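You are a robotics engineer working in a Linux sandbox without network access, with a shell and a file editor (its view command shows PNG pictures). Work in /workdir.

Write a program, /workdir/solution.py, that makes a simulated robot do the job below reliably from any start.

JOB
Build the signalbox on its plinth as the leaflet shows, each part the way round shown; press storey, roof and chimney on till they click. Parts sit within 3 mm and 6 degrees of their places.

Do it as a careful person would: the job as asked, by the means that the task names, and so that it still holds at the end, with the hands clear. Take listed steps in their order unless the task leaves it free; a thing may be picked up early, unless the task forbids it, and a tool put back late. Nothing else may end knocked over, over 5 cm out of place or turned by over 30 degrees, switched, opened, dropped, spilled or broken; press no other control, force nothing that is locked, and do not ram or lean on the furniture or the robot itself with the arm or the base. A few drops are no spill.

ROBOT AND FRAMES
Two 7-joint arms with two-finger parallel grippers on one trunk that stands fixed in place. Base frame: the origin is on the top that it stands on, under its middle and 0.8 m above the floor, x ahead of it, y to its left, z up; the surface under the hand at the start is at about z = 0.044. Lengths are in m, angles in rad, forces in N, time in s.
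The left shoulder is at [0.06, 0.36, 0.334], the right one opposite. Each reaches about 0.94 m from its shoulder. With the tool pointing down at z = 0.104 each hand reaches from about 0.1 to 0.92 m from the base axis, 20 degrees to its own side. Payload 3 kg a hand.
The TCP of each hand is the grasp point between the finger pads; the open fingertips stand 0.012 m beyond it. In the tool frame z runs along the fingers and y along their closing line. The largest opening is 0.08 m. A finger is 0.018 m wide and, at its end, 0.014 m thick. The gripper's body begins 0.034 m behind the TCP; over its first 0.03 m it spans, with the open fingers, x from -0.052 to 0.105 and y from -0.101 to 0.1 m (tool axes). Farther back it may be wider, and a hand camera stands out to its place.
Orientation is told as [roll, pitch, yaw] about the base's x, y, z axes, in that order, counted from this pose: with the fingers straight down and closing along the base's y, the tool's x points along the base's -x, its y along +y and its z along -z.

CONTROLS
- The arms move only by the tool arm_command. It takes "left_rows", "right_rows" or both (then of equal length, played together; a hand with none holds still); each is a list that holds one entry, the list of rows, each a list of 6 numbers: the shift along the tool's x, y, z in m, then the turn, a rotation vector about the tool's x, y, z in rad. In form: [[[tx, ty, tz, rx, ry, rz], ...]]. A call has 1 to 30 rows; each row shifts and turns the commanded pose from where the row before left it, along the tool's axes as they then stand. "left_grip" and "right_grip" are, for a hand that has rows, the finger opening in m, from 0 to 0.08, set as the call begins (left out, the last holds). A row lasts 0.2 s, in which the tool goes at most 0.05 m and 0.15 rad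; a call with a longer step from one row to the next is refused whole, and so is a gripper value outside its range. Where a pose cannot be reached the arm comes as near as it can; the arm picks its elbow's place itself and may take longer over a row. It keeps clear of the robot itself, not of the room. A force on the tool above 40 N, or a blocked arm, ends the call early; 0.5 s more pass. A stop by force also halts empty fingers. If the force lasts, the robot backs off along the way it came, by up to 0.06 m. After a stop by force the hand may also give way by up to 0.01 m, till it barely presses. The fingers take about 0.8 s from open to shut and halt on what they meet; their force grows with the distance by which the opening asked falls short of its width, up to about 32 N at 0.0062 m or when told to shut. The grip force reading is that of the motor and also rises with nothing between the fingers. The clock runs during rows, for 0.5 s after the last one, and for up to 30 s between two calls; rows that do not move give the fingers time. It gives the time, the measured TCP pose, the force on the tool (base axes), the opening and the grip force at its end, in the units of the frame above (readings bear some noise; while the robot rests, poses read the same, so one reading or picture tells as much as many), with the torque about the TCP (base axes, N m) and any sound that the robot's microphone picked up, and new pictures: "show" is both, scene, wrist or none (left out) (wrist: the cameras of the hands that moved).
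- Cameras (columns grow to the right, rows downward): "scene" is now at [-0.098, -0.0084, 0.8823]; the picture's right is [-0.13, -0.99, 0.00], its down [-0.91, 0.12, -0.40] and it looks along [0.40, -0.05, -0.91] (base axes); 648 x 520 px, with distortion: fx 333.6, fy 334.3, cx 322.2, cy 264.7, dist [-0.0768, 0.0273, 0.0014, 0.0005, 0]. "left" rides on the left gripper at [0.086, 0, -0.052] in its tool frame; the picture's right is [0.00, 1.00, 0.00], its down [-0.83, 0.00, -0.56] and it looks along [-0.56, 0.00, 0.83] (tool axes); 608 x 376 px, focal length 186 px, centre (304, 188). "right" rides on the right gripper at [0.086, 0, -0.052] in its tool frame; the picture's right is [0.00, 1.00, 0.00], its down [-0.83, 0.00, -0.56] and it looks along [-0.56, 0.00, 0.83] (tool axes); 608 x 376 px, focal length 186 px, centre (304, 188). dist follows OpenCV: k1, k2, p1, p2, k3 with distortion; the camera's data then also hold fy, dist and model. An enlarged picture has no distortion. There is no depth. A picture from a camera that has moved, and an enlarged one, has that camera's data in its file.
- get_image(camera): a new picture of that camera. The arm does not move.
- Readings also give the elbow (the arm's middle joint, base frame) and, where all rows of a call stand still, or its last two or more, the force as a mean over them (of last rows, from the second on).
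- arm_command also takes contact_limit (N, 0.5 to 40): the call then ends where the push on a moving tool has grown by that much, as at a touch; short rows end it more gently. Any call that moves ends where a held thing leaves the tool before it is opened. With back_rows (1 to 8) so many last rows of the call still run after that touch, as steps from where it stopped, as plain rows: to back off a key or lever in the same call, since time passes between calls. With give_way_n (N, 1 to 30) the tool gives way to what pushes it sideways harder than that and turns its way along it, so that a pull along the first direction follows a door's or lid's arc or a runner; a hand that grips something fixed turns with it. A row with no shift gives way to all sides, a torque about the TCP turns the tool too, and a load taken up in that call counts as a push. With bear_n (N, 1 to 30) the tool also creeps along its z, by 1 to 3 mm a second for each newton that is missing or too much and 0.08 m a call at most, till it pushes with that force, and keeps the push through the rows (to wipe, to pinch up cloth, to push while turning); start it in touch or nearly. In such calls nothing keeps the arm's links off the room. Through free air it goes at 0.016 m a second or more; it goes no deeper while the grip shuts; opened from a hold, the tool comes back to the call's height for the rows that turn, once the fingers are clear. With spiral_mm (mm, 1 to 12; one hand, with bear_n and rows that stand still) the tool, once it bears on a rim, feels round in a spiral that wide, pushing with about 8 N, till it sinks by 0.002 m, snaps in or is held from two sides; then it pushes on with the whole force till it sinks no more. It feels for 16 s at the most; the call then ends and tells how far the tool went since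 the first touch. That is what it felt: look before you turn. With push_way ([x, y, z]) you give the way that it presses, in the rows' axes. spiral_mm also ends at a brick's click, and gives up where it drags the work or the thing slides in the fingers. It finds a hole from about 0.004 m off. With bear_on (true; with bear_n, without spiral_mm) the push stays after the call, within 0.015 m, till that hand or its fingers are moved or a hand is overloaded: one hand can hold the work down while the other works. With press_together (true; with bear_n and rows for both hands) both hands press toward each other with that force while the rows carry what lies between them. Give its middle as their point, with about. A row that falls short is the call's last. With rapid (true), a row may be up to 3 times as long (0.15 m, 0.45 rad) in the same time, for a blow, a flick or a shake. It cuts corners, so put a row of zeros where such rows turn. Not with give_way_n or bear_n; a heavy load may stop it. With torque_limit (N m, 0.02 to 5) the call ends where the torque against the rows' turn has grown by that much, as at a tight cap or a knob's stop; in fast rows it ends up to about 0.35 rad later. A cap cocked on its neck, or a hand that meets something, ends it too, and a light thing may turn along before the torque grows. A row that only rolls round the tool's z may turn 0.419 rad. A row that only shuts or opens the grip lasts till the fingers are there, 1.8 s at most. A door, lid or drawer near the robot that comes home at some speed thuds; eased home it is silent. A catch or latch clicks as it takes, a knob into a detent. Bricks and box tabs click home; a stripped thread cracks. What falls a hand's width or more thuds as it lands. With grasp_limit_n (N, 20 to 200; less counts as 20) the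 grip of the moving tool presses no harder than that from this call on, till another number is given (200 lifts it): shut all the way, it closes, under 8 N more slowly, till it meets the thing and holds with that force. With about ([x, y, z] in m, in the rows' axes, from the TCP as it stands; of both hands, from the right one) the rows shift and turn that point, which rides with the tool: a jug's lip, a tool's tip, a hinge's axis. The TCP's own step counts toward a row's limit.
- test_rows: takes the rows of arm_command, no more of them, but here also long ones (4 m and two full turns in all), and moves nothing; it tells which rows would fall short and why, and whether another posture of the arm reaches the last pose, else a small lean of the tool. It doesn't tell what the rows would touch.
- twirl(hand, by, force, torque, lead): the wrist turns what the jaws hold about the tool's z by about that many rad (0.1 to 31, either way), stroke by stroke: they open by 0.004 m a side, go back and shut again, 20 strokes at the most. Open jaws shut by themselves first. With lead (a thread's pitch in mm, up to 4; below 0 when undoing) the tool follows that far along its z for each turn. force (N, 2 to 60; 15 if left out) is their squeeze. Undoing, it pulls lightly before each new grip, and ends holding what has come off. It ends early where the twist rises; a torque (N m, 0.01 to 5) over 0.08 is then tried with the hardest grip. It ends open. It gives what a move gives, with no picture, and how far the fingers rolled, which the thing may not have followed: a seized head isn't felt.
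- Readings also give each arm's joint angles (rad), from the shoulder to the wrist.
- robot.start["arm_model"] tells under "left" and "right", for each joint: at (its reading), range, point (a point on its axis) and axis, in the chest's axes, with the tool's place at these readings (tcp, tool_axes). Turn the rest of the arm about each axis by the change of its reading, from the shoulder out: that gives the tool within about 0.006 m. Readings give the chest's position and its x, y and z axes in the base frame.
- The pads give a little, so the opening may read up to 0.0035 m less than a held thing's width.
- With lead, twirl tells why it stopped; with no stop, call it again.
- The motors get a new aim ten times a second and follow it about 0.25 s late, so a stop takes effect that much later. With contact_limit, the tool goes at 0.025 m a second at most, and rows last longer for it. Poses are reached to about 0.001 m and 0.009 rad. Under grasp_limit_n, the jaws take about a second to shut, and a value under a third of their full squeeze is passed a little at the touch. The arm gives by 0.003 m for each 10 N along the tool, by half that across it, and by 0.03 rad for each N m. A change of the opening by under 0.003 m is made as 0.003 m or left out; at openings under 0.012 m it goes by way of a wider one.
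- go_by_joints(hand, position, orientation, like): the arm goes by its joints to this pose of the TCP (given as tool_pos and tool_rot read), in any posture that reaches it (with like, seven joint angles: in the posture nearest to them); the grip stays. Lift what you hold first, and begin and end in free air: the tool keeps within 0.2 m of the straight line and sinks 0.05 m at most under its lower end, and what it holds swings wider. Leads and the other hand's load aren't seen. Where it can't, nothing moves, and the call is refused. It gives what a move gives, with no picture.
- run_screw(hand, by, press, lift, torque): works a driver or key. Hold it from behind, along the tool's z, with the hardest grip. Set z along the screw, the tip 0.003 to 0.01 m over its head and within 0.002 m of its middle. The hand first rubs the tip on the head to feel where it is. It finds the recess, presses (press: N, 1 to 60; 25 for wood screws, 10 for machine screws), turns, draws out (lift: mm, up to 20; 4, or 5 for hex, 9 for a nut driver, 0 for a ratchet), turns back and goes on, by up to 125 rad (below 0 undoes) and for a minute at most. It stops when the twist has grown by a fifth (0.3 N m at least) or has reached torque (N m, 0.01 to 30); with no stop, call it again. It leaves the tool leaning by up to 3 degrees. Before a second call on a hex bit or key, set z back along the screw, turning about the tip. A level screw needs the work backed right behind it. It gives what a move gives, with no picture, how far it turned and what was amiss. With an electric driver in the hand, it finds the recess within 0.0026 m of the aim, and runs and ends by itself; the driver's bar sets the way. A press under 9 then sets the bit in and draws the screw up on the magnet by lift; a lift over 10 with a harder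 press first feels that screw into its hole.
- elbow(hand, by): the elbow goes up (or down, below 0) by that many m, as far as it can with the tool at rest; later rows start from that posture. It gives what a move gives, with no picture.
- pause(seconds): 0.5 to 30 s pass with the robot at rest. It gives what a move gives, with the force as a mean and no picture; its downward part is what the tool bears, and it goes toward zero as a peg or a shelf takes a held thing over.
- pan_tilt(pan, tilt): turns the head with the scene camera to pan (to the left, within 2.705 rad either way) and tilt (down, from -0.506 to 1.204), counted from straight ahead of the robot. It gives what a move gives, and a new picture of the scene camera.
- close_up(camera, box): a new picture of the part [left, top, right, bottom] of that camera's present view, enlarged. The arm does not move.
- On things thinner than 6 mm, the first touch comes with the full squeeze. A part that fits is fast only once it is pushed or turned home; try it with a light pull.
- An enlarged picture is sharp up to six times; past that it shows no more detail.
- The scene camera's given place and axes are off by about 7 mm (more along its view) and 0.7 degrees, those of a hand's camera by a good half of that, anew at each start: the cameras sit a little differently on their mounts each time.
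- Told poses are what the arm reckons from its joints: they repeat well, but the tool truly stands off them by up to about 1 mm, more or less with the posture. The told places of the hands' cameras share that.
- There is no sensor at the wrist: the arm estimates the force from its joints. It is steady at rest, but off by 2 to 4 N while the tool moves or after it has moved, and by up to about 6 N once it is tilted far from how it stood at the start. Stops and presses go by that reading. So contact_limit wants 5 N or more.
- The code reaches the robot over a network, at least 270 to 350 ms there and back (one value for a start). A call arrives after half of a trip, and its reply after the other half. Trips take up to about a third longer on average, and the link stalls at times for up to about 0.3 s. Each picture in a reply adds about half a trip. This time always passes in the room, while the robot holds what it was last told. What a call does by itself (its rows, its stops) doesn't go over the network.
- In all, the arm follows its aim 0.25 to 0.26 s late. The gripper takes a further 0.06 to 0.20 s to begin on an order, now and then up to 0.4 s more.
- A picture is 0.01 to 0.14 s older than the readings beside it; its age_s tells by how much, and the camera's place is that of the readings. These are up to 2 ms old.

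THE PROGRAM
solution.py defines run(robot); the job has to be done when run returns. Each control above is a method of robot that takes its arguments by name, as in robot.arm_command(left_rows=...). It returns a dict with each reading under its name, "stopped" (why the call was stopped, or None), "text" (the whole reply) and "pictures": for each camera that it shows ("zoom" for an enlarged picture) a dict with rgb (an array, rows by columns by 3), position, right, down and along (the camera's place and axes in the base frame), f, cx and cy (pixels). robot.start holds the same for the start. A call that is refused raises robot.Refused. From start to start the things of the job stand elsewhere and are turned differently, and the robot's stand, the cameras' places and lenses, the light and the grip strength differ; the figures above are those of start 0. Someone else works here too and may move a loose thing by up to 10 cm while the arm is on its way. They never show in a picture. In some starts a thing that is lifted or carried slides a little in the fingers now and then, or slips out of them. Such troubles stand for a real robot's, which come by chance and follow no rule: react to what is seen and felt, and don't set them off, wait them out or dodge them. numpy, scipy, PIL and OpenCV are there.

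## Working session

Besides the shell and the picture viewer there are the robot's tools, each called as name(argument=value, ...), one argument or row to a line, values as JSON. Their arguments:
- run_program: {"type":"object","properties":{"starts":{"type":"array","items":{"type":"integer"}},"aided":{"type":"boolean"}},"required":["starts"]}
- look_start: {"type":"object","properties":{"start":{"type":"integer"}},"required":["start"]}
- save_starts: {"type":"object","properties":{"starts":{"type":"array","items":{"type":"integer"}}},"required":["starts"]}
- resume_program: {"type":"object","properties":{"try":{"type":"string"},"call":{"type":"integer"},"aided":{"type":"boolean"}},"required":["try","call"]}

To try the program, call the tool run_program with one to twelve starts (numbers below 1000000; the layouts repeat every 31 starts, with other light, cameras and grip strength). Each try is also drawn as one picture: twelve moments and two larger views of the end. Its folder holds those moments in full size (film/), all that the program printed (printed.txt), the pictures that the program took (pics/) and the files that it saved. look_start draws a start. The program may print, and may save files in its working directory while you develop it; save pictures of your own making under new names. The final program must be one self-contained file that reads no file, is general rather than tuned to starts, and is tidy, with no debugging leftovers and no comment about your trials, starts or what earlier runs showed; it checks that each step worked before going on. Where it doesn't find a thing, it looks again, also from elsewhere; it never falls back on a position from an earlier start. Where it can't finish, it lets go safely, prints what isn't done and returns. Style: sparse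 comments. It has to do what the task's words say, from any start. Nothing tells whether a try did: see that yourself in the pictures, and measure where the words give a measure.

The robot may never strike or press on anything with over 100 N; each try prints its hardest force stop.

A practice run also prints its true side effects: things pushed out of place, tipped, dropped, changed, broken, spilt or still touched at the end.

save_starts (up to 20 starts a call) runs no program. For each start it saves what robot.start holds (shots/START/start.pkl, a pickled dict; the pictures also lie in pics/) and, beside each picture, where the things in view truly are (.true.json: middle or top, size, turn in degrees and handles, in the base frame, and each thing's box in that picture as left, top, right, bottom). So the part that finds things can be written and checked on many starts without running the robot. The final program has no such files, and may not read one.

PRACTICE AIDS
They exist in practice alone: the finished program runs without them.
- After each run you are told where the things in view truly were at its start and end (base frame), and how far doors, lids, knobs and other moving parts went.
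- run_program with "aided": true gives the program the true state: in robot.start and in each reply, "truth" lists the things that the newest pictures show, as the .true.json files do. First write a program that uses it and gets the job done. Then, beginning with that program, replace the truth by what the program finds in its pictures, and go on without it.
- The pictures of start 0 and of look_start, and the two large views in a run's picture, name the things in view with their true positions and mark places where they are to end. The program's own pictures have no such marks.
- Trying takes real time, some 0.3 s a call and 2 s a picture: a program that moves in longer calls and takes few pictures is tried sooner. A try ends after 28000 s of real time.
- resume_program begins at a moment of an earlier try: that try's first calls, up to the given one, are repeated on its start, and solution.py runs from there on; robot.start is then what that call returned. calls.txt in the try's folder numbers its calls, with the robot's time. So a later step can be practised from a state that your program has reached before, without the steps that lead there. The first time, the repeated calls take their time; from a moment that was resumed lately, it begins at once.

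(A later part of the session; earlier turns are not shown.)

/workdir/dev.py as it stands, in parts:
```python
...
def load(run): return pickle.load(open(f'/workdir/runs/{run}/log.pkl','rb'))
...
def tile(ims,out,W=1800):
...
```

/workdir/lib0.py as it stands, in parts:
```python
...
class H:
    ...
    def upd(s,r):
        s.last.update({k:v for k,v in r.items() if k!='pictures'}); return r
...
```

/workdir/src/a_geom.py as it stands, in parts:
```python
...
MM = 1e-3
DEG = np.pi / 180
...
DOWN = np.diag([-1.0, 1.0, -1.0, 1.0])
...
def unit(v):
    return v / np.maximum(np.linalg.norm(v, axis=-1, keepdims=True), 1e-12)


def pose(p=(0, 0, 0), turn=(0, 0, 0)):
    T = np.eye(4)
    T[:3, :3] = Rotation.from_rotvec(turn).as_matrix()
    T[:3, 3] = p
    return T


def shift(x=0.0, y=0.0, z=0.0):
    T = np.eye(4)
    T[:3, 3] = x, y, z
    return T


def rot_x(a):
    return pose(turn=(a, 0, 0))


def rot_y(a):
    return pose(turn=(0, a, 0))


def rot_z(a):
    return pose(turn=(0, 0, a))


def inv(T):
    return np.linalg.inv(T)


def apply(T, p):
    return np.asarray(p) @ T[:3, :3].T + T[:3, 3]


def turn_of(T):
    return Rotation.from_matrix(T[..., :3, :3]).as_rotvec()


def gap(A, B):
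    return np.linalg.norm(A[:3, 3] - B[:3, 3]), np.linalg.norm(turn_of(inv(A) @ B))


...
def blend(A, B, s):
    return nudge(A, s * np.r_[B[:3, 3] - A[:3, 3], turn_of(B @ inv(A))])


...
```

View /workdir/v/a.png

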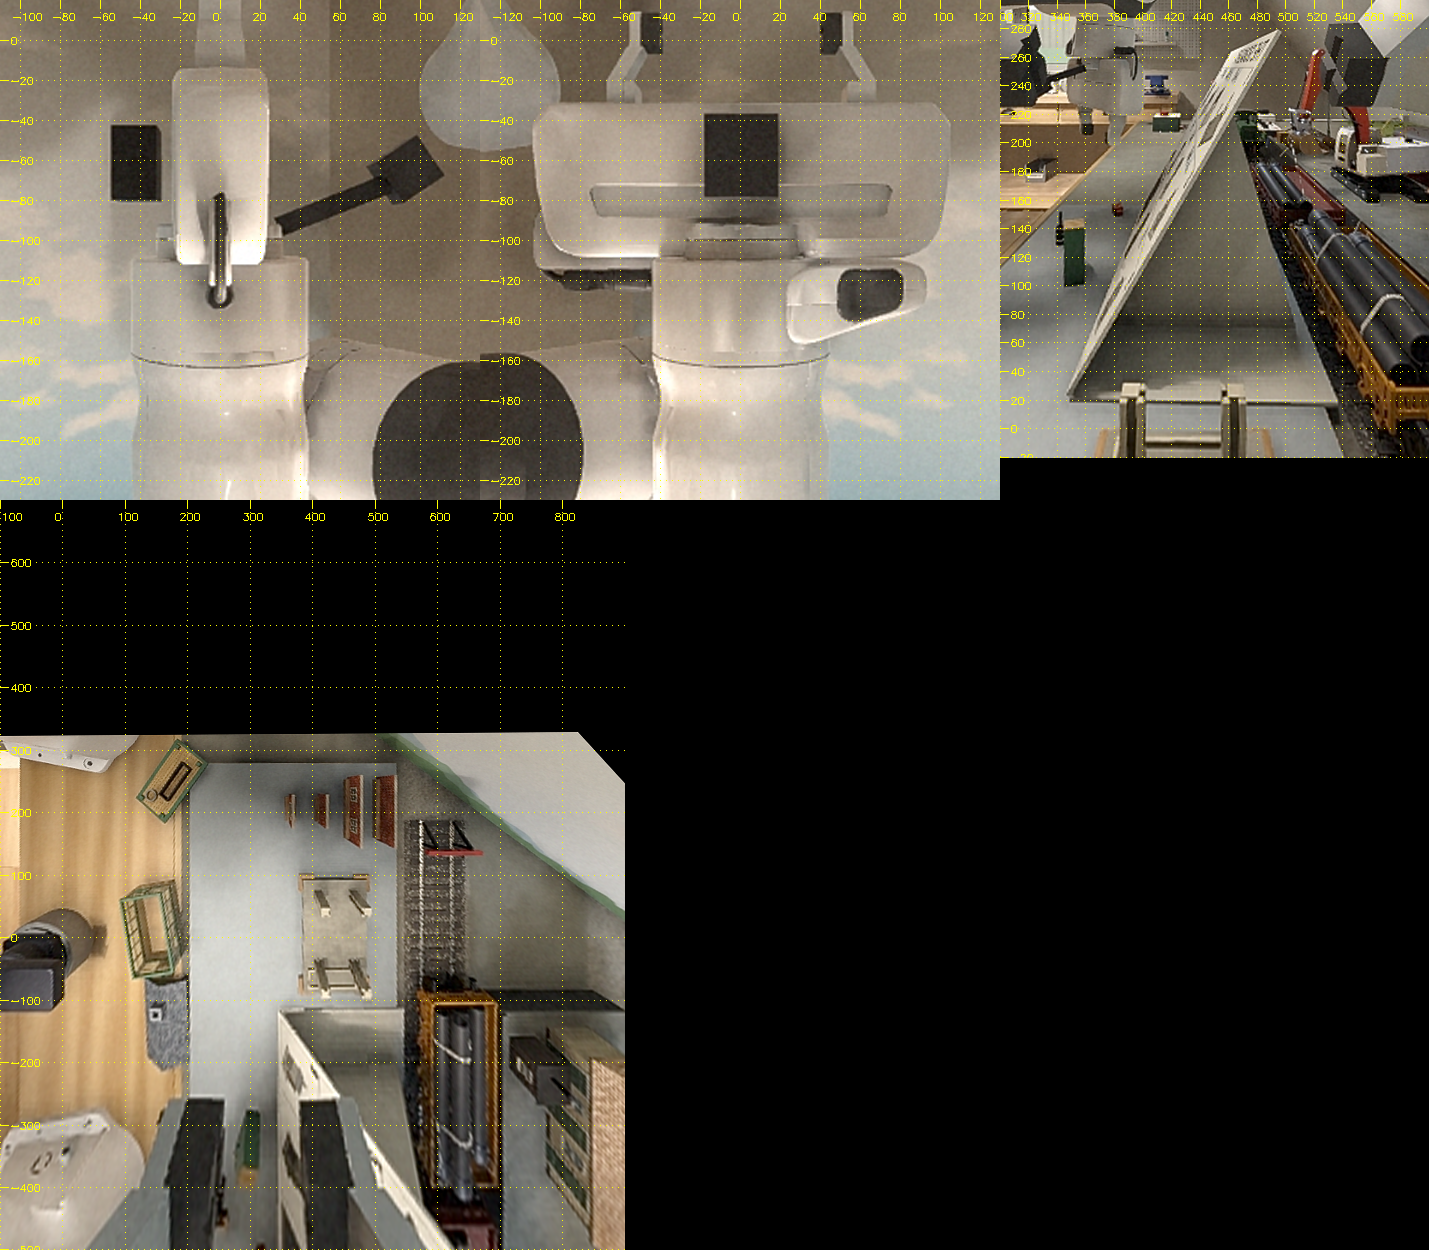

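```bash
cd /workdir
cat > src/c_arm.py <<'E'


# ---------------------------------------------------------------- collision boxes

def solid(xs, ys, zs, T=np.eye(4)):
    """An oriented box (given in mm) as one row: centre, axes, half sizes."""
    span = np.array([xs, ys, zs]) * MM
    return np.r_[apply(T, span.mean(1)), T[:3, :3].ravel(), np.abs(span[:, 1] - span[:, 0]) / 2]


def split(boxes):
    return boxes[..., :3], boxes[..., 3:12].reshape(*boxes.shape[:-1], 3, 3), boxes[..., 12:]


def carried(T, boxes):
    c, R, h = split(np.asarray(boxes))
    turn = T[..., None, :3, :3]
    c = (turn @ c[..., None])[..., 0] + T[..., None, :3, 3]
    return np.concatenate([c, (turn @ R).reshape(*c.shape[:-1], 9), np.broadcast_to(h, c.shape)], -1)


def point_distance(points, boxes):
    c, R, h = split(boxes)
    local = points @ R.transpose(1, 0, 2).reshape(3, -1) - np.einsum('bi,bij->bj', c, R).ravel()
    out = np.abs(local.reshape(*points.shape[:-1], -1, 3)) - h
    return np.sqrt((np.maximum(out, 0) ** 2).sum(-1)) + np.minimum(out.max(-1), 0)


def separation(moving, fixed, enough=0.03):
    """Least separating-axis gap between each set of moving boxes and the fixed boxes."""
    least = np.full(len(moving), enough)
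    if not len(fixed):
        return least
    reach = np.linalg.norm(moving[..., 12:], axis=-1)[..., None]
    n, i, j = np.nonzero(point_distance(moving[..., :3], fixed) < reach + enough)
    (ca, Ra, ha), (cb, Rb, hb) = split(moving[n, i]), split(fixed[j])
    R = Ra.transpose(0, 2, 1) @ Rb
    t = ((cb - ca)[:, None] @ Ra)[:, 0]
    A = np.abs(R)
    gaps = [np.abs(t) - ha - (A @ hb[..., None])[..., 0],
            np.abs((t[:, None] @ R)[:, 0]) - hb - (ha[:, None] @ A)[:, 0]]
    p, q = [1, 2, 0], [2, 0, 1]
    for k, u, v in zip(range(3), p, q):
        length = np.sqrt(np.maximum(1 - R[:, k] ** 2, 0))
        apart = (np.abs(t[:, [v]] * R[:, u] - t[:, [u]] * R[:, v]) - ha[:, [u]] * A[:, v] - ha[:, [v]] * A[:, u]
                 - hb[:, p] * A[:, k][:, q] - hb[:, q] * A[:, k][:, p])
        gaps.append(np.where(length > 0.02, apart / np.maximum(length, 0.02), -1))
    np.minimum.at(least, n, np.hstack(gaps).max(1))
    return least


PALM = np.array([
    solid((-20, 20), (-102, 102), (-108, -34)),
    solid((-53, -20), (-18, 18), (-80, -40)),
    solid((-14, 14), (-15, 15), (-14, 14), shift(0.092, 0, -0.064) @ rot_y(-34 * DEG)),
    solid((-32, 32), (-6, 6), (-6, 6), shift(0.056, 0, -0.084) @ rot_y(-20 * DEG)),
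    solid((-45, 45), (-45, 45), (-160, -96)),
    solid((-12, 12), (-104, 104), (-128, -108)),
    solid((-75, -20), (-75, 75), (-150, -108)),
])


def finger_boxes(width):
    w = width / MM / 2
    return np.array([box for s in (1, -1) for box in (
        solid((-9, 9), (s * w, s * (w + 14.5)), (-8, 12)),
        solid((-10, 10), (s * (w + 6), s * (w + 21)), (-18, -8)),
        solid((-10.5, 10.5), (s * (w + 6), s * (w + 27)), (-34, -18)))])


def hand_boxes(width):
    return np.vstack([PALM, finger_boxes(width)])


ROBOT_BOXES = np.array(
    [solid((-70, 50), (-50, 50), (0, 130)), solid((-25, 25), (-25, 25), (100, 950), rot_y(-9 * DEG))]
    + [box for y in (360, -360) for box in (solid((-100, 135), (y - 95, y + 95), (0, 35)),
                                            solid((-70, 130), (y - 72, y + 72), (0, 150)),
                                            solid((-5, 125), (y - 65, y + 65), (0, 280)))])


# ---------------------------------------------------------------- arm kinematics

class Kinematics:
    def __init__(self, model, chest):
        self.zero = np.array(model['at'])
        self.low, self.high = np.array(model['range']).T
        self.axes = unit(np.array(model['axis']))
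        self.points = np.array(model['point']) + chest
        self.tool = np.eye(4)
        self.tool[:3, :3] = Rotation.from_matrix(np.array(model['tool_axes']).T).as_matrix()
        self.tool[:3, 3] = np.array(model['tcp']) + chest
        self.cross = np.array([np.cross(np.eye(3), a) for a in self.axes])
        self._place_balls()

    def _place_balls(self):
        shoulder, _, upper, elbow, wrist = self.points[:5]
        a = self.axes
        fore = a[4] * np.sign(a[4] @ (wrist - elbow))
        balls = [(0, shoulder + s * 0.06 * a[1], 0.072) for s in (1, -1)]
        balls += [(1, shoulder + s * (upper - shoulder), 0.062) for s in (0.35, 0.6, 0.85)]
        balls += [(2, elbow + s * 0.055 * a[3], 0.068) for s in (1, -1)]
        balls += [(4, wrist - back * fore - out * a[5], r) for back, out, r in (
            (0.34, 0, 0.062), (0.28, 0, 0.062), (0.21, 0, 0.06), (0.14, 0.04, 0.05),
            (0.07, 0.07, 0.045), (0, 0.07, 0.058), (0, 0, 0.055))]
        balls += [(5, apply(self.tool, (0, 0, z)), 0.05) for z in (-0.19, -0.25)]
        balls += [(5, (wrist + apply(self.tool, (0, 0, -0.21))) / 2, 0.055)]
        self.arm_balls = len(balls)
        balls += [(6, apply(self.tool, p), r) for p, r in (
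            ((0, 0, -0.135), 0.06), ((0, 0, -0.07), 0.055), ((0, 0.07, -0.075), 0.048),
            ((0, -0.07, -0.075), 0.048), ((0.09, 0, -0.065), 0.028),
            ((0, 0.04, -0.008), 0.03), ((0, -0.04, -0.008), 0.03))]
        self.ball_link, self.ball_at, self.ball_size = (np.array(x) for x in zip(*balls))

    def frames(self, q):
        t = (np.atleast_2d(q) - self.zero)[..., None, None]
        G = np.zeros((len(t), 7, 4, 4))
        G[..., :3, :3] = np.eye(3) + np.sin(t) * self.cross + (1 - np.cos(t)) * (self.cross @ self.cross)
        G[..., :3, 3] = self.points - (G[..., :3, :3] @ self.points[..., None])[..., 0]
        G[..., 3, 3] = 1
        for i in range(1, 7):
            G[:, i] = G[:, i - 1] @ G[:, i]
        return G

    def forward(self, q):
        return self.frames(q)[:, 6] @ self.tool

    def balls(self, q):
        G = self.frames(q)[:, self.ball_link]
        return (G[..., :3, :3] @ self.ball_at[..., None])[..., 0] + G[..., :3, 3]

    def solve(self, goals, q, steps=30, rest=None):
        """Damped least squares for a batch of tool poses; with rest, spare motion leans toward it."""
        q = np.array(q, float)
        low, high = self.low + 0.06, self.high - 0.06
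        for k in range(steps + 1):
            G = self.frames(q)
            T = G[:, 6] @ self.tool
            error = np.c_[goals[:, :3, 3] - T[:, :3, 3],
                          0.3 * turn_of(goals[:, :3, :3] @ T[:, :3, :3].transpose(0, 2, 1))]
            if k == steps:
                return q, np.linalg.norm(error, axis=1) < 0.001
            axes = (G[..., :3, :3] @ self.axes[..., None])[..., 0]
            points = (G[..., :3, :3] @ self.points[..., None])[..., 0] + G[..., :3, 3]
            Jt = np.concatenate([np.cross(axes, T[:, None, :3, 3] - points), 0.3 * axes], 2)
            J = Jt.transpose(0, 2, 1)
            lean = np.zeros_like(q)
            if rest is not None and k < steps - 5:
                lean = 0.12 * (rest - q) + np.maximum(low + 0.35 - q, 0) - np.maximum(q - high + 0.35, 0)
            want = error[..., None] - J @ lean[..., None]
            step = lean + (Jt @ np.linalg.solve(J @ Jt + 2e-4 * np.eye(6), want))[..., 0]
            q = np.clip(q + step / np.maximum(1, np.abs(step).max(1, keepdims=True) / 0.5), low, high)

    def postures(self, goals, lean=0.0):
        """Elbow-up solutions for a batch of tool poses; lean swings the elbow to one side."""
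        wrist = goals[:, :3, 3] - 0.2 * goals[:, :3, 2] - self.points[0]
        seed = np.tile([0.0, 0.1, 0.0, 2.2, 0.0, 1.0, 0.0], (len(goals), 1))
        seed[:, 0] = np.arctan2(wrist[:, 1], wrist[:, 0]) * self.axes[0, 2] - lean
        seed[:, 2] = lean
        G = self.frames(seed)[:, 6]
        rest = turn_of(goals[:, :3, :3] @ (G @ self.tool)[:, :3, :3].transpose(0, 2, 1))
        q7 = (rest * (G[:, :3, :3] @ self.axes[6])).sum(1)
        middle = (self.low[6] + self.high[6]) / 2
        seed[:, 6] = np.clip((q7 - middle + np.pi) % (2 * np.pi) + middle - np.pi, self.low[6], self.high[6])
        return self.solve(goals, seed, rest=seed)

    def slack(self, q):
        return np.minimum(q - self.low, self.high - q).min(-1)
E
cat >> dev.py <<'E'
exec(open('/workdir/src/c_arm.py').read())
E
cat > t.py <<'E'
from dev import *
import time
d=pickle.load(open('shots/0/start.pkl','rb'))
for h in('left','right'):
    k=Kinematics(d['arm_model'][h],np.array(d['chest position']))
    for s in (1,2,6,8):
        e=pickle.load(open(f'shots/{s}/start.pkl','rb'));T=k.forward(e[h+'_joint angles'])[0];print(h,(T[:3,3]-e[h+'_tool_pos'])*1e3,T[:3,0],e[h+'_joint angles'],k.postures(T[None])[0])
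    X,Y=np.meshgrid(np.arange(0.1,0.5,0.05),np.arange(-0.5,0.51,0.05))
    G=np.array([shift(x,y,0.03)@DOWN for x,y in zip(X.ravel(),Y.ravel())])
    t=time.time();q,ok=k.postures(G);print(time.time()-t,len(G))
    for r in ok.reshape(X.shape).T[::-1]: print(''.join('#' if a else '.' for a in r[::-1]))
t=time.time();B=carried(G,hand_boxes(0.08));s=separation(B,ROBOT_BOXES);print(time.time()-t,s.min())
E
python3 t.py
cat > body.py <<'E'
def run(robot):
    h=H(robot)
    def show(tag,r):
        h.upd(r);print(tag,r['time_s'],r['left_tool_pos'],r['left_tool_rot'],r['left_joint angles'],r['left_contact_force'],r['left_width'],r['left_gripper_force'],r['stopped'])
    r=robot.go_by_joints(hand='left',position=[0.3,0.05,0.25],orientation=[0,0,-1.5],like=[1.0,0,0,2.4,0,0.8,-0.5]);show('gbj',r);print(r['text'][:200],list(r))
    show('p',robot.pause(seconds=0.5));show('p',robot.pause(seconds=0.5))
    for i in range(3):
        show('0.3x',robot.arm_command(left_rows=[[[0.0003,0,0,0,0,0]]]))
    show('p',robot.pause(seconds=0.5))
    for i in range(3):
        show('-0.3y',robot.arm_command(left_rows=[[[0,-0.0003,0,0,0,0]]]))
    show('p',robot.pause(seconds=0.5))
    for i in range(2):
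        show('rx',robot.arm_command(left_rows=[[[0,0,0,0.004,0,0]]]))
    show('down',robot.arm_command(left_rows=[[[0,0,0.02,0,0,0]]*5]))
    show('p',robot.pause(seconds=0.5))
    show('up',robot.arm_command(left_rows=[[[0,0,-0.02,0,0,0]]*5]))
    show('p',robot.pause(seconds=0.5))
    r=robot.go_by_joints(hand='left',position=[0.3,0.05,0.25],orientation=[0,0,-1.5],like=[0.0,0.3,1.0,2.4,0,0.8,-0.5]);show('gbj',r)
    show('down',robot.arm_command(left_rows=[[[0,0,0.02,0,0,0]]*5]))
    show('up',robot.arm_command(left_rows=[[[0,0,-0.02,0,0,0]]*5]))
    show('still',robot.arm_command(left_rows=[[[0,0,0,0,0,0]]*15]))
    show('down',robot.arm_command(left_rows=[[[0,0,0.004,0,0,0]]*15],contact_limit=6))
    show('p',robot.pause(seconds=0.5))
    for g in (0.02,0.012,0.006,0.0,0.08):
        show('grip',robot.arm_command(left_rows=[[[0,0,0,0,0,0]]],left_grip=g))
    print(robot.test_rows(left_rows=[[[0,0,0.05,0,0,0],[0,0.3,0,0,0,0],[0.3,0,0,0,0,0]]]))
    r=robot.go_by_joints(hand='left',position=[0.27,0.36,0.72],orientation=[0,-0.6,0],like=[0.0,-0.7,0,1.9,0,1.2,0]);show('gbj',r)
    try: robot.go_by_joints(hand='left',position=[0.1,0.36,0.2],orientation=[0,0,0])
    except robot.Refused as e: print('refused',e)
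E
cat lib0.py body.py > solution.py
```

```text
left [ 0.079 -0.037  0.4  ] [-1.     0.    -0.001] [0.391, -0.456, -0.009, 2.449, -0.003, 1.147, 0.384] [[ 0.381 -0.456 -0.     2.449  0.001  1.147  0.38 ]]
left [-0.234  0.021  0.032] [-1.    -0.002  0.001] [0.157, -0.265, 0.08, 2.403, 0.026, 1.004, 0.222] [[ 0.241 -0.264 -0.     2.403  0.001  1.004  0.242]]
left [0.417 0.367 0.84 ] [-1.    -0.002 -0.003] [0.003, -0.585, -0.014, 2.59, -0.009, 1.134, -0.003] [[-0.012 -0.585 -0.     2.59  -0.     1.134 -0.01 ]]
left [-0.024  0.378  0.599] [-1.     0.     0.001] [0.3, -0.367, 0.101, 2.52, 0.044, 0.988, 0.37] [[ 0.405 -0.365 -0.     2.52   0.001  0.987  0.405]]
0.025330066680908203 168
#################....
##################...
##...#############...
.......############..
........###########..
.........##########..
.........##########..
.........##########..
right [ 0.682 -0.73   0.563] [-1.     0.001 -0.002] [0.07, 0.03, 0.059, 1.977, -0.002, 1.133, 0.131] [[ 0.128  0.03   0.     1.977 -0.     1.133  0.13 ]]
right [ 0.203 -0.423  0.775] [-1.    -0.    -0.001] [0.264, 0.099, 0.079, 2.016, -0.009, 1.026, 0.347] [[0.341 0.099 0.    2.016 0.    1.026 0.341]]
right [ 0.109 -0.908 -0.107] [-1.     0.005  0.001] [1.216, -0.133, -0.579, 2.131, -0.08, 1.124, 0.681] [[ 0.614 -0.111  0.     2.132  0.001  1.121  0.62 ]]
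right [0.294 0.332 0.494] [-1.    -0.001 -0.001] [0.079, 0.108, 0.049, 2.061, -0.007, 0.972, 0.131] [[ 0.127  0.108 -0.     2.061 -0.001  0.972  0.126]]
0.02348780632019043 168
....#################
...##################
...#############...##
..############.......
..###########........
..##########.........
..##########.........
..##########.........
0.0028471946716308594 -0.07543522666436103
```

run_program(
  starts=[1],
)

```text
start 1: the program crashed; ended at 43 s after 30 calls; force stops 0; side effects: none; picture: runs/007_start1/film.png
truly, at the start (base frame, m): long blind wall middle [0.497, 0.21, 0.044], turned -90.0 degrees; short blind wall middle [0.407, 0.21, 0.044], turned -90.0 degrees; door wall middle [0.362, 0.21, 0.044], turned -90.0 degrees; window wall middle [0.452, 0.21, 0.044], turned -90.0 degrees; plank floor middle [0.179, 0.252, 0.018], turned 53.0 degrees; lever frame middle [0.17, -0.296, 0.02], turned -78.0 degrees; black model heater middle [0.257, -0.36, 0.036], turned -90.0 degrees; green staircase middle [0.296, -0.286, 0.046], turned -17.0 degrees; glazed storey middle [0.16, 0.036, 0.028], turned -81.0 degrees; slate roof middle [0.169, -0.118, 0.021], turned -88.0 degrees; brick chimney middle [0.313, -0.474, 0.022], turned 68.0 degrees; stick push rod middle [0.655, -0.467, 0.261], turned to 0.0 degrees (shut 0.0, open 80.0); digger stick middle [0.628, -0.462, 0.229], turned to -0.0 degrees (shut 0.0, open 28.0); servo horn middle [0.626, -0.475, 0.238], turned to -0.0 degrees (shut 0.0, open 80.0); stick servo horn middle [0.661, -0.47, 0.237], turned to -0.0 degrees (shut 0.0, open 80.0); servo push rod middle [0.612, -0.472, 0.214], turned to 0.0 degrees (shut 0.0, open 80.0)
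truly, at the end (base frame, m): long blind wall middle [0.497, 0.21, 0.044], turned -90.0 degrees; short blind wall middle [0.407, 0.21, 0.044], turned -90.0 degrees; door wall middle [0.362, 0.21, 0.044], turned -90.0 degrees; window wall middle [0.452, 0.21, 0.044], turned -90.0 degrees; plank floor middle [0.179, 0.252, 0.018], turned 53.0 degrees; lever frame middle [0.17, -0.296, 0.02], turned -78.0 degrees; black model heater middle [0.257, -0.36, 0.036], turned -90.0 degrees; green staircase middle [0.296, -0.286, 0.046], turned -17.0 degrees; glazed storey middle [0.16, 0.036, 0.028], turned -81.0 degrees; slate roof middle [0.169, -0.118, 0.021], turned -88.0 degrees; brick chimney middle [0.313, -0.474, 0.022], turned 68.0 degrees; stick push rod middle [0.655, -0.467, 0.261], turned to 0.0 degrees (shut 0.0, open 80.0); stone plinth middle [0.429, 0.018, 0.049], turned -90.0 degrees; digger stick middle [0.628, -0.462, 0.229], turned to -0.0 degrees (shut 0.0, open 28.0); servo horn middle [0.626, -0.475, 0.238], turned to -0.0 degrees (shut 0.0, open 80.0); stick servo horn middle [0.661, -0.47, 0.237], turned to -0.0 degrees (shut 0.0, open 80.0)
truly, parts that move: stick push rod turns from 0 (shut) to 80 (open) degrees: 0 at the start, 0 to 0 on the way, 0 at the end; digger stick turns from 0 (shut) to 28 (open) degrees: -0 at the start, -0 to -0 on the way, -0 at the end; servo horn turns from 0 (shut) to 80 (open) degrees: -0 at the start, -0 to -0 on the way, -0 at the end; stick servo horn turns from 0 (shut) to 80 (open) degrees: -0 at the start, -0 to -0 on the way, -0 at the end; servo push rod turns from 0 (shut) to 80 (open) degrees: 0 at the start, 0 to 0 on the way, 0 at the end
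07, 0.002, -1.497] [0.869, -0.358, 0.042, 2.677, 0.028, 0.827, -0.607] [0.8, -0.8, 0.3] 0.08 0.1 None
p 21.5 [0.2992, 0.0506, 0.2498] [-0.009, 0.002, -1.497] [0.869, -0.356, 0.042, 2.677, 0.028, 0.827, -0.607] [0.8, -0.7, 0.4] 0.08 0.1 None
gbj 23.1 [0.3003, 0.0499, 0.2498] [-0.003, -0.004, -1.499] [0.585, -0.375, 0.335, 2.676, 0.171, 0.827, -0.717] [0.3, 0.1, -0.1] 0.08 0.0 None
down 24.8 [0.2995, 0.0498, 0.1505] [-0.002, -0.004, -1.499] [0.55, -0.11, 0.38, 2.752, 0.094, 0.492, -0.653] [-0.1, -1.1, -0.6] 0.08 0.1 None
up 26.6 [0.3002, 0.05, 0.2499] [0.0, 0.002, -1.5] [0.583, -0.374, 0.337, 2.674, 0.164, 0.831, -0.71] [0.9, 0.5, -0.3] 0.08 0.0 None
still 30.6 [0.3, 0.0499, 0.2497] [0.0, 0.002, -1.5] [0.583, -0.374, 0.337, 2.674, 0.164, 0.831, -0.71] [0.9, 0.5, -0.2] 0.08 0.1 None
down 34.4 [0.3003, 0.0497, 0.1903] [0.0, 0.002, -1.5] [0.567, -0.229, 0.365, 2.73, 0.136, 0.632, -0.684] [-0.7, 0.2, 0.7] 0.08 0.0 None
p 35.7 [0.3003, 0.0497, 0.1904] [0.0, 0.002, -1.5] [0.567, -0.23, 0.365, 2.73, 0.136, 0.632, -0.684] [-0.7, 0.1, 0.6] 0.08 0.0 None
grip 37.3 [0.3003, 0.0497, 0.1903] [0.0, 0.002, -1.5] [0.567, -0.23, 0.365, 2.73, 0.136, 0.632, -0.684] [-0.7, 0.2, 0.7] 0.0203 0.1 None
grip 38.5 [0.3002, 0.0497, 0.1903] [0.0, 0.002, -1.5] [0.567, -0.229, 0.365, 2.73, 0.136, 0.632, -0.684] [-0.7, 0.2, 0.7] 0.0122 0.1 None
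grip 39.6 [0.3002, 0.0497, 0.1903] [0.0, 0.002, -1.5] [0.567, -0.229, 0.365, 2.73, 0.136, 0.632, -0.684] [-0.7, 0.2, 0.6] 0.0065 0.1 None
grip 40.8 [0.3002, 0.0497, 0.1902] [0.0, 0.002, -1.5] [0.567, -0.229, 0.365, 2.73, 0.136, 0.632, -0.684] [-0.7, 0.3, 0.8] 0.0 24.1 None
grip 42.6 [0.3002, 0.0497, 0.1901] [0.0, 0.002, -1.5] [0.567, -0.229, 0.365, 2.73, 0.136, 0.632, -0.684] [-0.6, 0.1, 0.7] 0.08 0.1 None
{'stopped': None, 'text': 'every row is in reach', 'every row is in reach': '', 'pictures': {}}
Traceback (most recent call last):
  File "solution.py", line 68, in run
    r=robot.go_by_joints(hand='left',position=[0.27,0.36,0.72],orientation=[0,-0.6,0],like=[0.0,-0.7,0,1.9,0,1.2,0]);show('gbj',r)
Refused: it found no way there; nothing moved
```

```bash
cd /workdir; head -22 runs/007_start1/printed.txt | cut -c1-420
```

```text
gbj 2.2 [0.2994, 0.0497, 0.2498] [0.002, 0.003, -1.501] [0.885, -0.356, 0.031, 2.677, 0.01, 0.82, -0.593] [0.3, 0.8, 0.3] 0.08 0.0 None
time_s: 2.2
left_tool_pos: [0.2994, 0.0497, 0.2498]
left_tool_rot: [0.002, 0.003, -1.501]
left_contact_force: [0.3, 0.8, 0.3]
left_torque: [0.0, 0.09, -0.05]
left_width: 0.08
left_gripper_force: 0.0
l ['stopped', 'text', 'time_s', 'left_tool_pos', 'left_tool_rot', 'left_contact_force', 'left_torque', 'left_width', 'left_gripper_force', 'left_joint angles', 'left_elbow', 'right_tool_pos', 'right_tool_rot', 'right_contact_force', 'right_torque', 'right_width', 'right_gripper_force', 'right_joint angles', 'right_elbow', 'chest position', 'chest axes', 'pictures']
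p 3.5 [0.2997, 0.05, 0.2498] [0.002, 0.002, -1.498] [0.883, -0.356, 0.03, 2.677, 0.012, 0.82, -0.593] [0.4, 0.8, 0.3] 0.08 0.0 None
p 4.8 [0.2997, 0.05, 0.2498] [0.002, 0.002, -1.498] [0.883, -0.356, 0.03, 2.677, 0.012, 0.82, -0.593] [0.4, 0.8, 0.3] 0.08 0.1 None
0.3x 5.8 [0.2997, 0.05, 0.2498] [0.002, 0.002, -1.498] [0.883, -0.356, 0.03, 2.677, 0.012, 0.82, -0.593] [0.5, 0.9, 0.2] 0.08 0.1 None
0.3x 6.8 [0.2997, 0.05, 0.2498] [0.002, 0.002, -1.498] [0.883, -0.356, 0.03, 2.677, 0.012, 0.82, -0.593] [0.4, 0.8, 0.3] 0.08 0.1 None
0.3x 7.8 [0.2997, 0.0511, 0.2498] [0.002, 0.002, -1.498] [0.883, -0.358, 0.03, 2.681, 0.012, 0.82, -0.595] [0.3, 0.8, 0.4] 0.08 0.1 None
p 9.1 [0.2996, 0.051, 0.2498] [0.0, 0.002, -1.498] [0.883, -0.358, 0.03, 2.681, 0.012, 0.82, -0.595] [0.3, 0.7, 0.5] 0.08 0.1 None
-0.3y 10.1 [0.2996, 0.051, 0.2498] [0.002, 0.002, -1.498] [0.883, -0.358, 0.03, 2.681, 0.012, 0.82, -0.595] [0.3, 0.7, 0.4] 0.08 0.1 None
-0.3y 11.1 [0.2996, 0.051, 0.2498] [0.002, 0.002, -1.498] [0.883, -0.358, 0.03, 2.681, 0.012, 0.82, -0.595] [0.3, 0.7, 0.5] 0.08 0.0 None
-0.3y 12.1 [0.2986, 0.051, 0.2499] [0.002, 0.002, -1.498] [0.885, -0.36, 0.031, 2.683, 0.012, 0.82, -0.593] [0.3, 0.8, 0.6] 0.08 0.0 None
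p 13.4 [0.2986, 0.051, 0.2499] [0.0, 0.002, -1.498] [0.883, -0.36, 0.031, 2.683, 0.012, 0.82, -0.593] [0.5, 0.7, 0.6] 0.08 0.2 None
rx 14.3 [0.2986, 0.051, 0.2499] [0.002, 0.002, -1.498] [0.883, -0.36, 0.031, 2.683, 0.012, 0.82, -0.593] [0.3, 0.7, 0.5] 0.08 0.1 None
rx 15.3 [0.2987, 0.051, 0.2498] [-0.009, 0.002, -1.497] [0.887, -0.358, 0.026, 2.679, 0.019, 0.827, -0.6] [0.2, 0.7, 0.6] 0.08 0.1 None
down 17.1 [0.298, 0.0504, 0.1502] [-0.007, 0.003, -1.497] [0.876, -0.103, 0.04, 2.751, 0.019, 0.501, -0.597] [-0.4, 0.9, 0.2] 0.08 0.1 None
```

```bash
cd /workdir
cat > src/d_motion.py <<'E'


# ---------------------------------------------------------------- motion

class Trouble(Exception):
    pass


class Arm:
    def __init__(self, rig, name):
        self.rig, self.name = rig, name
        start = rig.robot.start
        self.kin = Kinematics(start['arm_model'][name], np.array(start['chest position']))
        self.read(start)
        self.aim = self.tool.copy()
        self.opening = self.width
        self.load = np.zeros((0, 15))
        self.mount_error = np.eye(4)
        self.other = None

    def read(self, reply):
        if self.name + '_tool_pos' in reply:
            turn = Rotation.from_euler('xyz', reply[self.name + '_tool_rot']).as_rotvec()
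            self.tool = pose(reply[self.name + '_tool_pos'], turn) @ DOWN
            self.q = np.array(reply[self.name + '_joint angles'])
            self.width = reply[self.name + '_width']
            self.force = np.array(reply[self.name + '_contact_force'])

    def margin(self, q, scene, boxes=None):
        """Room to spare for each posture: the hand's own, and the links' beyond a safety distance."""
        kin, rival = self.kin, self.other.kin
        q = np.atleast_2d(q)
        if boxes is None:
            boxes = np.vstack([hand_boxes(self.width), self.load])
        scene = np.vstack([scene, ROBOT_BOXES, carried(self.other.tool, self.other.load)])
        room = separation(carried(kin.forward(q), boxes), scene)
        balls, size = kin.balls(q), kin.ball_size
        links = slice(4, kin.arm_balls)
        free = point_distance(balls[:, links], scene).min(2) - size[links] - 0.008
        theirs = np.linalg.norm(balls[:, :, None] - rival.balls(self.other.q), axis=3) - rival.ball_size
        own = np.linalg.norm(balls[:, 11:, None] - balls[:, None, :4], axis=3) - size[:4]
        return np.min([room, free.min(1), (theirs.min(2) - size).min(1) - 0.02,
                       (own.min(2) - size[11:]).min(1) - 0.008], axis=0)

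    def reach(self, goals, scene, boxes=None):
        """The best posture for each tool pose, and its margin (negative where there is none)."""
        goals = np.asarray(goals)
        best, room, merit = np.zeros((len(goals), 7)), np.full(len(goals), -1.0), np.full(len(goals), -9.0)
        for lean in (0.0, 0.7, -0.7):
            todo = np.flatnonzero(merit < 0.019)
            if not len(todo):
                break
            q, solved = self.kin.postures(goals[todo], lean)
            todo, q = todo[solved], q[solved]
            if len(todo):
                margin = self.margin(q, scene, boxes)
                value = np.minimum(margin, 0.02) + 0.05 * np.minimum(self.kin.slack(q) - 0.15, 0)
                better = value > merit[todo] + 0.001
                todo = todo[better]
                best[todo], room[todo], merit[todo] = q[better], margin[better], value[better]
        return best, room

    def route(self, goal, scene):
        """Joint waypoints to goal: straight if that is free, else from two random trees."""
        need = min(0.015, self.margin([self.q, goal], scene).min() - 0.002)

        def free(a, b):
            steps = np.linspace(a, b, 2 + int(np.abs(b - a).max() / 0.03))
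            return all(self.margin(steps[k::4], scene).min() > need for k in range(min(4, len(steps))))

        if free(self.q, goal):
            return [self.q, goal]
        trees = [[[self.q]], [[goal]]]
        low = np.maximum(np.minimum(self.q, goal) - 0.7, self.kin.low + 0.1)
        high = np.minimum(np.maximum(self.q, goal) + 0.7, self.kin.high - 0.1)
        for k in range(900):
            mine, theirs = trees[k % 2], trees[1 - k % 2]
            aim = self.rig.random.uniform(low, high)
            if k < 6:
                raised = shift(z=0.06 * (1 + k // 2)) @ self.kin.forward(mine[0][0])
                aim = self.kin.solve(raised, mine[0])[0][0]
            branch = min(mine, key=lambda path: np.linalg.norm(path[-1] - aim))
            new = branch[-1] + (aim - branch[-1]) * min(1, 0.6 / (np.linalg.norm(aim - branch[-1]) + 1e-9))
            if not free(branch[-1], new):
                continue
            mine.append(branch + [new])
            meet = min(theirs, key=lambda path: np.linalg.norm(path[-1] - new))
            if free(new, meet[-1]):
                path = (mine[-1] + meet[::-1])[::-1 if k % 2 else 1]
                short = [0]
                while short[-1] < len(path) - 1:
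                    i = short[-1]
                    short.append(next(j for j in range(len(path) - 1, i, -1) if j == i + 1 or free(path[i], path[j])))
                return [path[i] for i in short]
        raise Trouble('no free way for the %s arm' % self.name)

    def travel(self, goal, scene):
        path = self.route(goal, scene)
        for a, b in zip(path, path[1:]):
            self._swing(a, b)

    def _swing(self, a, b, depth=0):
        tools = self.kin.forward(np.linspace(a, b, 11))
        track = tools[:, :3, 3]
        bulge = np.linalg.norm(track - np.linspace(track[0], track[-1], 11), axis=1).max()
        sag = min(track[0, 2], track[-1, 2]) - track[:, 2].min()
        if bulge < 0.12 and sag < 0.03:
            angles = Rotation.from_matrix((tools[-1] @ DOWN)[:3, :3]).as_euler('xyz')
            try:
                reply = self.rig.call('go_by_joints', hand=self.name, position=track[-1].tolist(),
                                      orientation=angles.tolist(), like=b.tolist())
            except self.rig.robot.Refused:
                if depth >= 3:
                    raise Trouble('the %s arm refused its way' % self.name)
            else:
                self.aim = self.tool.copy() if reply['stopped'] else tools[-1]
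                if reply['stopped']:
                    raise Trouble(reply['stopped'])
                return
        self._swing(a, (a + b) / 2, depth + 1)
        self._swing((a + b) / 2, b, depth + 1)

    def rows(self, goals, step):
        rows, at = [], self.aim
        for goal in goals:
            distance, angle = gap(at, goal)
            n = max(1, int(np.ceil(max(distance / step, angle / min(0.12, 8 * step)) - 1e-6)))
            track = [blend(at, goal, k / n) for k in range(n + 1)]
            rows += [np.r_[D[:3, 3], turn_of(D)].tolist() for D in (inv(a) @ b for a, b in zip(track, track[1:]))]
            at = goal
        return rows

    def move(self, *goals, step=0.02, grip=None, **options):
        """Move in straight lines through the tool poses; tells why it stopped, if it did."""
        rows = self.rows(goals, step)
        if grip is not None:
            self.opening = options[self.name + '_grip'] = float(np.clip(grip, 0, 0.08))
        for k in range(0, len(rows), 30):
            reply = self.rig.call('arm_command', **{self.name + '_rows': [rows[k:k + 30]]}, **options)
            if reply['stopped']:
                self.aim = self.tool.copy()
                return reply['stopped']
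        distance, angle = gap(goals[-1], self.tool)
        self.aim = goals[-1].copy() if distance < 0.006 and angle < 0.06 else self.tool.copy()
        return None

    def grip(self, opening, **options):
        return self.move(self.aim, grip=opening, **options)


class Rig:
    def __init__(self, robot):
        self.robot = robot
        self.random = np.random.default_rng(0)
        self.left, self.right = Arm(self, 'left'), Arm(self, 'right')
        self.left.other, self.right.other = self.right, self.left
        self.arms = [self.left, self.right]
        self.heard = []

    def call(self, control, **arguments):
        reply = getattr(self.robot, control)(**arguments)
        for arm in self.arms:
            arm.read(reply)
        return reply
E
cat > devhead.py <<'E'
import pickle
CAMERA=np.array([[0,-0.82678,-0.56254,0.0864],[1,0,0,0],[0,-0.56254,0.82678,-0.052],[0,0,0,1.]])
def room(K):
    return np.array([solid((-900,900),(-700,900),(-100,-24),K),solid((-251,549),(-222,98),(-24,-10),K),
        solid((126,546),(-86,108),(-10,-5),K),solid((126,546),(0,5),(0,302),K@shift(0,-0.086,-0.007)@rot_x(-30*DEG)),
        solid((200,480),(0,108),(-10,140),K),solid((60,900),(110,600),(-24,150),K),solid((380,650),(130,330),(-24,300),K),
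        solid((-400,100),(110,250),(-24,20),K),
        solid((-900,900),(286,400),(-24,1200),K@rot_z(53.3*DEG)),solid((-76,100),(-52,52),(-10,62),K)])
class Dev(Rig):
    def __init__(s,robot):
        super().__init__(robot);s.log=[];s.truth={}
        s.take(robot.start)
    def take(s,r):
        for t in r.get('truth') or []:
            if 'size' in t: s.truth[t['name']]=t
    def call(s,c,**a):
        r=super().call(c,**a);s.take(r)
        if r['stopped']: print('STOP',c,r['stopped'])
        return r
    def P(s,n): t=s.truth[n];return shift(*t['centre'])@rot_z(t['yaw']*DEG)
    def scene(s,skip=()):
        B=[]
        for n,t in s.truth.items():
            if n in skip or t['centre'][0]>0.53 or any(k in n for k in('leaflet','board','plinth')): continue
            h=np.array(t['size'])*500
            if t['tilt']>5: h[:2]=max(h) if t['tilt']>60 else h[:2];h[2]=(t['foot_top_z'][1]-t['foot_top_z'][0])*500
            B.append(solid((-h[0],h[0]),(-h[1],h[1]),(-h[2],h[2]),s.P(n)))
        return np.vstack([room(s.K),B])
    def shot(s,arm,P,rad,tag):
        q=apply(inv(arm.tool@CAMERA),P);u=q[:2]/q[2]*186.2+(304,188);r=max(rad/q[2]*186.2,32)
        box=np.clip([u[0]-r*1.617,u[1]-r,u[0]+r*1.617,u[1]+r],0,[608,376,608,376])
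        p=s.call('close_up',camera=arm.name,box=[int(round(b)) for b in box])['pictures']['zoom']
        s.log.append(dict(tag=tag,cam=arm.name,pic=p,TL=s.left.tool,TR=s.right.tool,wl=s.left.width,wr=s.right.width,truth=dict(s.truth)))
    def views(s,arm,P,rad,tag,n,dist=0.2,pitches=(0.5,0.1,-0.25),skip=()):
        G=[];D=[]
        for yaw in np.arange(16)*np.pi/8:
            for pitch in pitches:
                T=rot_z(yaw)@rot_y(pitch)@DOWN;C=T@CAMERA;T[:3,3]=P-C[:3,2]*dist-C[:3,3];G.append(T);D.append(C[:3,2])
        sc=s.scene(skip);q,m=arm.reach(G,sc);ok=(m>0.015)&(arm.kin.slack(q)>0.12);q=q[ok];D=np.array(D)[ok]
        print(tag,arm.name,ok.sum(),'views')
        if not ok.any(): return
        pick=[int(np.argmin(D[:,2]))]
        while len(pick)<min(n,len(q)): pick.append(int(np.argmin((D@D[pick].T).max(1))))
        while pick:
            k=min(pick,key=lambda k:np.abs(q[k]-arm.q).sum());pick.remove(k)
            try: arm.travel(q[k],sc)
            except Trouble as e: print('trouble',e);continue
            if np.abs(arm.q-q[k]).max()>0.05: print('posture off',np.round(arm.q-q[k],2))
            s.shot(arm,P,rad,tag)
    def park(s,arm):
        y=0.36 if arm is s.left else -0.36
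        T=shift(0.27,y*1.0,0.62)@rot_z(-np.sign(y)*0.3)@DOWN
        q,m=arm.reach([T],s.scene());print('park',q,m);arm.travel(q[0],s.scene())
    def save(s): pickle.dump(s.log,open('log.pkl','wb'))
E
cat > body.py <<'E'
def run(robot):
    d=Dev(robot);L,R=d.left,d.right
    d.K=shift(0.4293,0.0792,0.024)@rot_z(-np.pi/2)
    C=lambda n:np.array(d.truth[n]['centre'])
    try:
        d.park(R)
        d.views(L,apply(d.K,(0.012,0,0.02)),0.09,'plinth',5,0.25)
        d.views(L,C('glazed storey'),0.07,'storey',7,0.21)
        d.views(L,C('slate roof'),0.07,'roof',6,0.21)
        d.views(L,C('lever frame'),0.035,'lever',6,0.18)
        d.views(L,C('green staircase'),0.05,'stairs',6,0.19)
        d.views(L,C('black model heater'),0.03,'heater',4,0.18)
        d.views(L,C('brick chimney'),0.025,'chimney',4,0.18)
        d.views(L,np.array([0.43,0.26,0.044]),0.09,'walls',5,0.22)
        d.park(L)
        d.views(R,apply(d.K,(0.012,0,0.02)),0.09,'plinth',5,0.25)
        d.views(R,C('plank floor'),0.07,'floor',6,0.2)
        for n,dz,w in (('plank floor',0.001,0.064),('glazed storey',0.016,0.058),('slate roof',-0.003,0.07)):
            A=R if n!='slate roof' else L;B=A.other
            d.park(B)
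            sc=d.scene([n]);G=[d.P(n)@shift(z=dz)@rot_z(a)@DOWN for a in (0,np.pi)]
            q,m=A.reach([shift(z=0.08)@g for g in G],d.scene());k=int(np.argmax(m+0.01*A.kin.slack(q)));print(n,m,A.reach(G,sc)[1])
            A.travel(q[k],d.scene());A.move(G[k],step=0.01,contact_limit=10);A.grip(0);print('w',A.width)
            A.move(shift(z=0.12)@G[k]);A.load=np.array([solid((-65,65),(-36,36),(-20,50))])
            d.shot(A,apply(A.tool,(0,0,0.01)),0.075,'held '+n)
            sg=1 if A is R else -1
            Tq=[shift(0.32,-0.06*sg,0.4)@rot_z(sg*np.pi/2)@rot_y(-np.pi/2+0.2)@rot_z(a)@DOWN for a in (0,np.pi/2,np.pi,-np.pi/2)]
            q2,m=A.reach(Tq,sc);print('show',m);k2=int(np.argmax(m));A.travel(q2[k2],sc)
            P=apply(A.tool,(0,0,0.015));G2=[];D=[]
            for yaw in np.arange(16)*np.pi/8:
                for pitch in (-1.5,-1.2,-0.9,-0.6,-0.3):
                    T=rot_z(yaw)@rot_y(pitch)@DOWN;Cc=T@CAMERA;T[:3,3]=P-Cc[:3,2]*0.27-Cc[:3,3]
                    if Cc[:3,2]@A.tool[:3,2]<-0.3: G2.append(T);D.append(Cc[:3,2])
            qq,m=B.reach(G2,sc);ok=m>0.01;qq=qq[ok];D=np.array(D)[ok];print('under',ok.sum())
            if ok.any():
                pick=[int(np.argmin(D@A.tool[:3,2]))]
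                while len(pick)<min(4,len(qq)): pick.append(int(np.argmin((D@D[pick].T).max(1))))
                for j in pick:
                    try: B.travel(qq[j],sc);d.shot(B,P,0.07,'under '+n)
                    except Trouble as e: print(e)
                d.park(B)
            A.travel(q[k],sc);A.move(G[k],step=0.01,contact_limit=10);A.grip(0.08);A.load=A.load[:0];A.move(shift(z=0.1)@G[k])
    finally:
        d.save()
E
cat src/a_geom.py src/c_arm.py src/d_motion.py devhead.py body.py > solution.py
```

```text
(no output)
```

run_program(
  starts=[19],
  aided=true,
)

```text
start 19: the program crashed; ended at 235 s after 137 calls; force stops 0; side effects: none; picture: runs/008_start19/film.png
truly, at the start (base frame, m): long blind wall middle [0.497, 0.26, 0.044], turned -90.0 degrees; short blind wall middle [0.407, 0.26, 0.044], turned -90.0 degrees; door wall middle [0.362, 0.26, 0.044], turned -90.0 degrees; window wall middle [0.452, 0.26, 0.044], turned -90.0 degrees; plank floor middle [0.231, 0.288, 0.023], turned 42.0 degrees; lever frame middle [0.163, 0.045, 0.02], turned 29.0 degrees; black model heater middle [0.257, -0.31, 0.036], turned -90.0 degrees; green staircase middle [0.215, -0.255, 0.046], turned -114.0 degrees; glazed storey middle [0.3, 0.151, 0.042], turned -137.0 degrees; slate roof middle [0.26, -0.094, 0.031], turned -175.0 degrees; brick chimney middle [0.233, -0.356, 0.022], turned 100.0 degrees; pipe with the small wire loop middle [0.613, -0.105, 0.071], turned -90.0 degrees; tied bundle of pipes middle [0.577, -0.116, 0.072], turned -90.0 degrees; model yard hut middle [0.691, -0.086, 0.075], turned -90.0 degrees; yellow wagon middle [0.594, -0.122, 0.04], turned -90.0 degrees; model goods shed middle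 [0.755, -0.15, 0.085], turned -90.0 degrees
truly, at the end (base frame, m): long blind wall middle [0.497, 0.26, 0.044], turned -90.0 degrees; short blind wall middle [0.407, 0.26, 0.044], turned -90.0 degrees; door wall middle [0.362, 0.26, 0.044], turned -90.0 degrees; window wall middle [0.452, 0.26, 0.044], turned -90.0 degrees; plank floor middle [0.231, 0.288, 0.023], turned 42.0 degrees; lever frame middle [0.163, 0.045, 0.02], turned 29.0 degrees; green staircase middle [0.215, -0.255, 0.046], turned -114.0 degrees; glazed storey middle [0.3, 0.151, 0.042], turned -137.0 degrees; slate roof middle [0.26, -0.094, 0.031], turned -175.0 degrees; stone plinth middle [0.429, 0.068, 0.049], turned -90.0 degrees; signalbox kit board middle [0.367, -0.07, 0.015], turned -90.0 degrees; red tape gun middle [0.054, 0.26, -0.201], turned 0.0 degrees
truly, parts that move: yellow wagon fourth wheelset turns from 0 (shut) to 360 (open) degrees: -0 at the start, -0 to -0 on the way, -0 at the end; yellow wagon third wheelset turns from 0 (shut) to 360 (open) degrees: -0 at the start, -0 to -0 on the way, -0 at the end; yellow wagon coupling loop turns from 0 (shut) to 50 (open) degrees: -0 at the start, -0 to -0 on the way, -0 at the end; red wagon fourth wheelset turns from 0 (shut) to 360 (open) degrees: 0 at the start, 0 to 0 on the way, 0 at the end; lifting hook turns from 0 (shut) to 70 (open) degrees: -0 at the start, -0 to -0 on the way, -0 at the end; digger coupler turns from 0 (shut) to 22 (open) degrees: -0 at the start, -0 to -0 on the way, -0 at the end; digger stick turns from 0 (shut) to 28 (open) degrees: -0 at the start, -0 to -0 on the way, -0 at the end
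0.    0.1  -0.   -0.01  0.    0.  ]
stairs left 16 views
heater left 9 views
chimney left 7 views
walls left 22 views
posture off [ 0.1  -0.   -0.1   0.    0.01  0.   -0.01]
park [[ 2.24001812e-04 -8.96721509e-01 -1.47896592e-04  2.04944861e+00
  -7.28044012e-05  1.98885439e+00 -2.99803529e-01]] [0.03]
plinth right 30 views
posture off [-0.1   0.    0.1  -0.   -0.01  0.    0.01]
posture off [-0.04  0.    0.05  0.   -0.03 -0.    0.02]
floor right 19 views
trouble the right arm refused its way
posture off [-0.05  0.    0.08  0.   -0.06 -0.    0.03]
park [[ 2.24001812e-04 -8.96721509e-01 -1.47896592e-04  2.04944861e+00
  -7.28044012e-05  1.98885439e+00 -2.99803529e-01]] [0.03]
plank floor [0.01788578 0.00112986] [-0.002      -0.00492066]
Traceback (most recent call last):
  File "solution.py", line 430, in _swing
    reply = self.rig.call('go_by_joints', hand=self.name, position=track[-1].tolist(),
  File "solution.py", line 501, in call
    r=super().call(c,**a);s.take(r)
  File "solution.py", line 481, in call
    reply = getattr(self.robot, control)(**arguments)
Refused: it found no way there; nothing moved

During handling of the above exception, another exception occurred:

Traceback (most recent call last):
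  File "solution.py", line 561, in run
    A.travel(q[k],d.scene());A.move(G[k],step=0.01,contact_limit=10);A.grip(0);print('w',A.width)
    ~~~~~~~~^^^^^^^^^^^^^^^^
  File "solution.py", line 420, in travel
    self._swing(a, b)
    ~~~~~~~~~~~^^^^^^
  File "solution.py", line 441, in _swing
    self._swing((a + b) / 2, b, depth + 1)
    ~~~~~~~~~~~^^^^^^^^^^^^^^^^^^^^^^^^^^^
  File "solution.py", line 440, in _swing
    self._swing(a, (a + b) / 2, depth + 1)
    ~~~~~~~~~~~^^^^^^^^^^^^^^^^^^^^^^^^^^^
  File "solution.py", line 441, in _swing
    self._swing((a + b) / 2, b, depth + 1)
    ~~~~~~~~~~~^^^^^^^^^^^^^^^^^^^^^^^^^^^
  File "solution.py", line 434, in _swing
    raise Trouble('the %s arm refused its way' % self.name)
<run_path>.Trouble: the right arm refused its way
```

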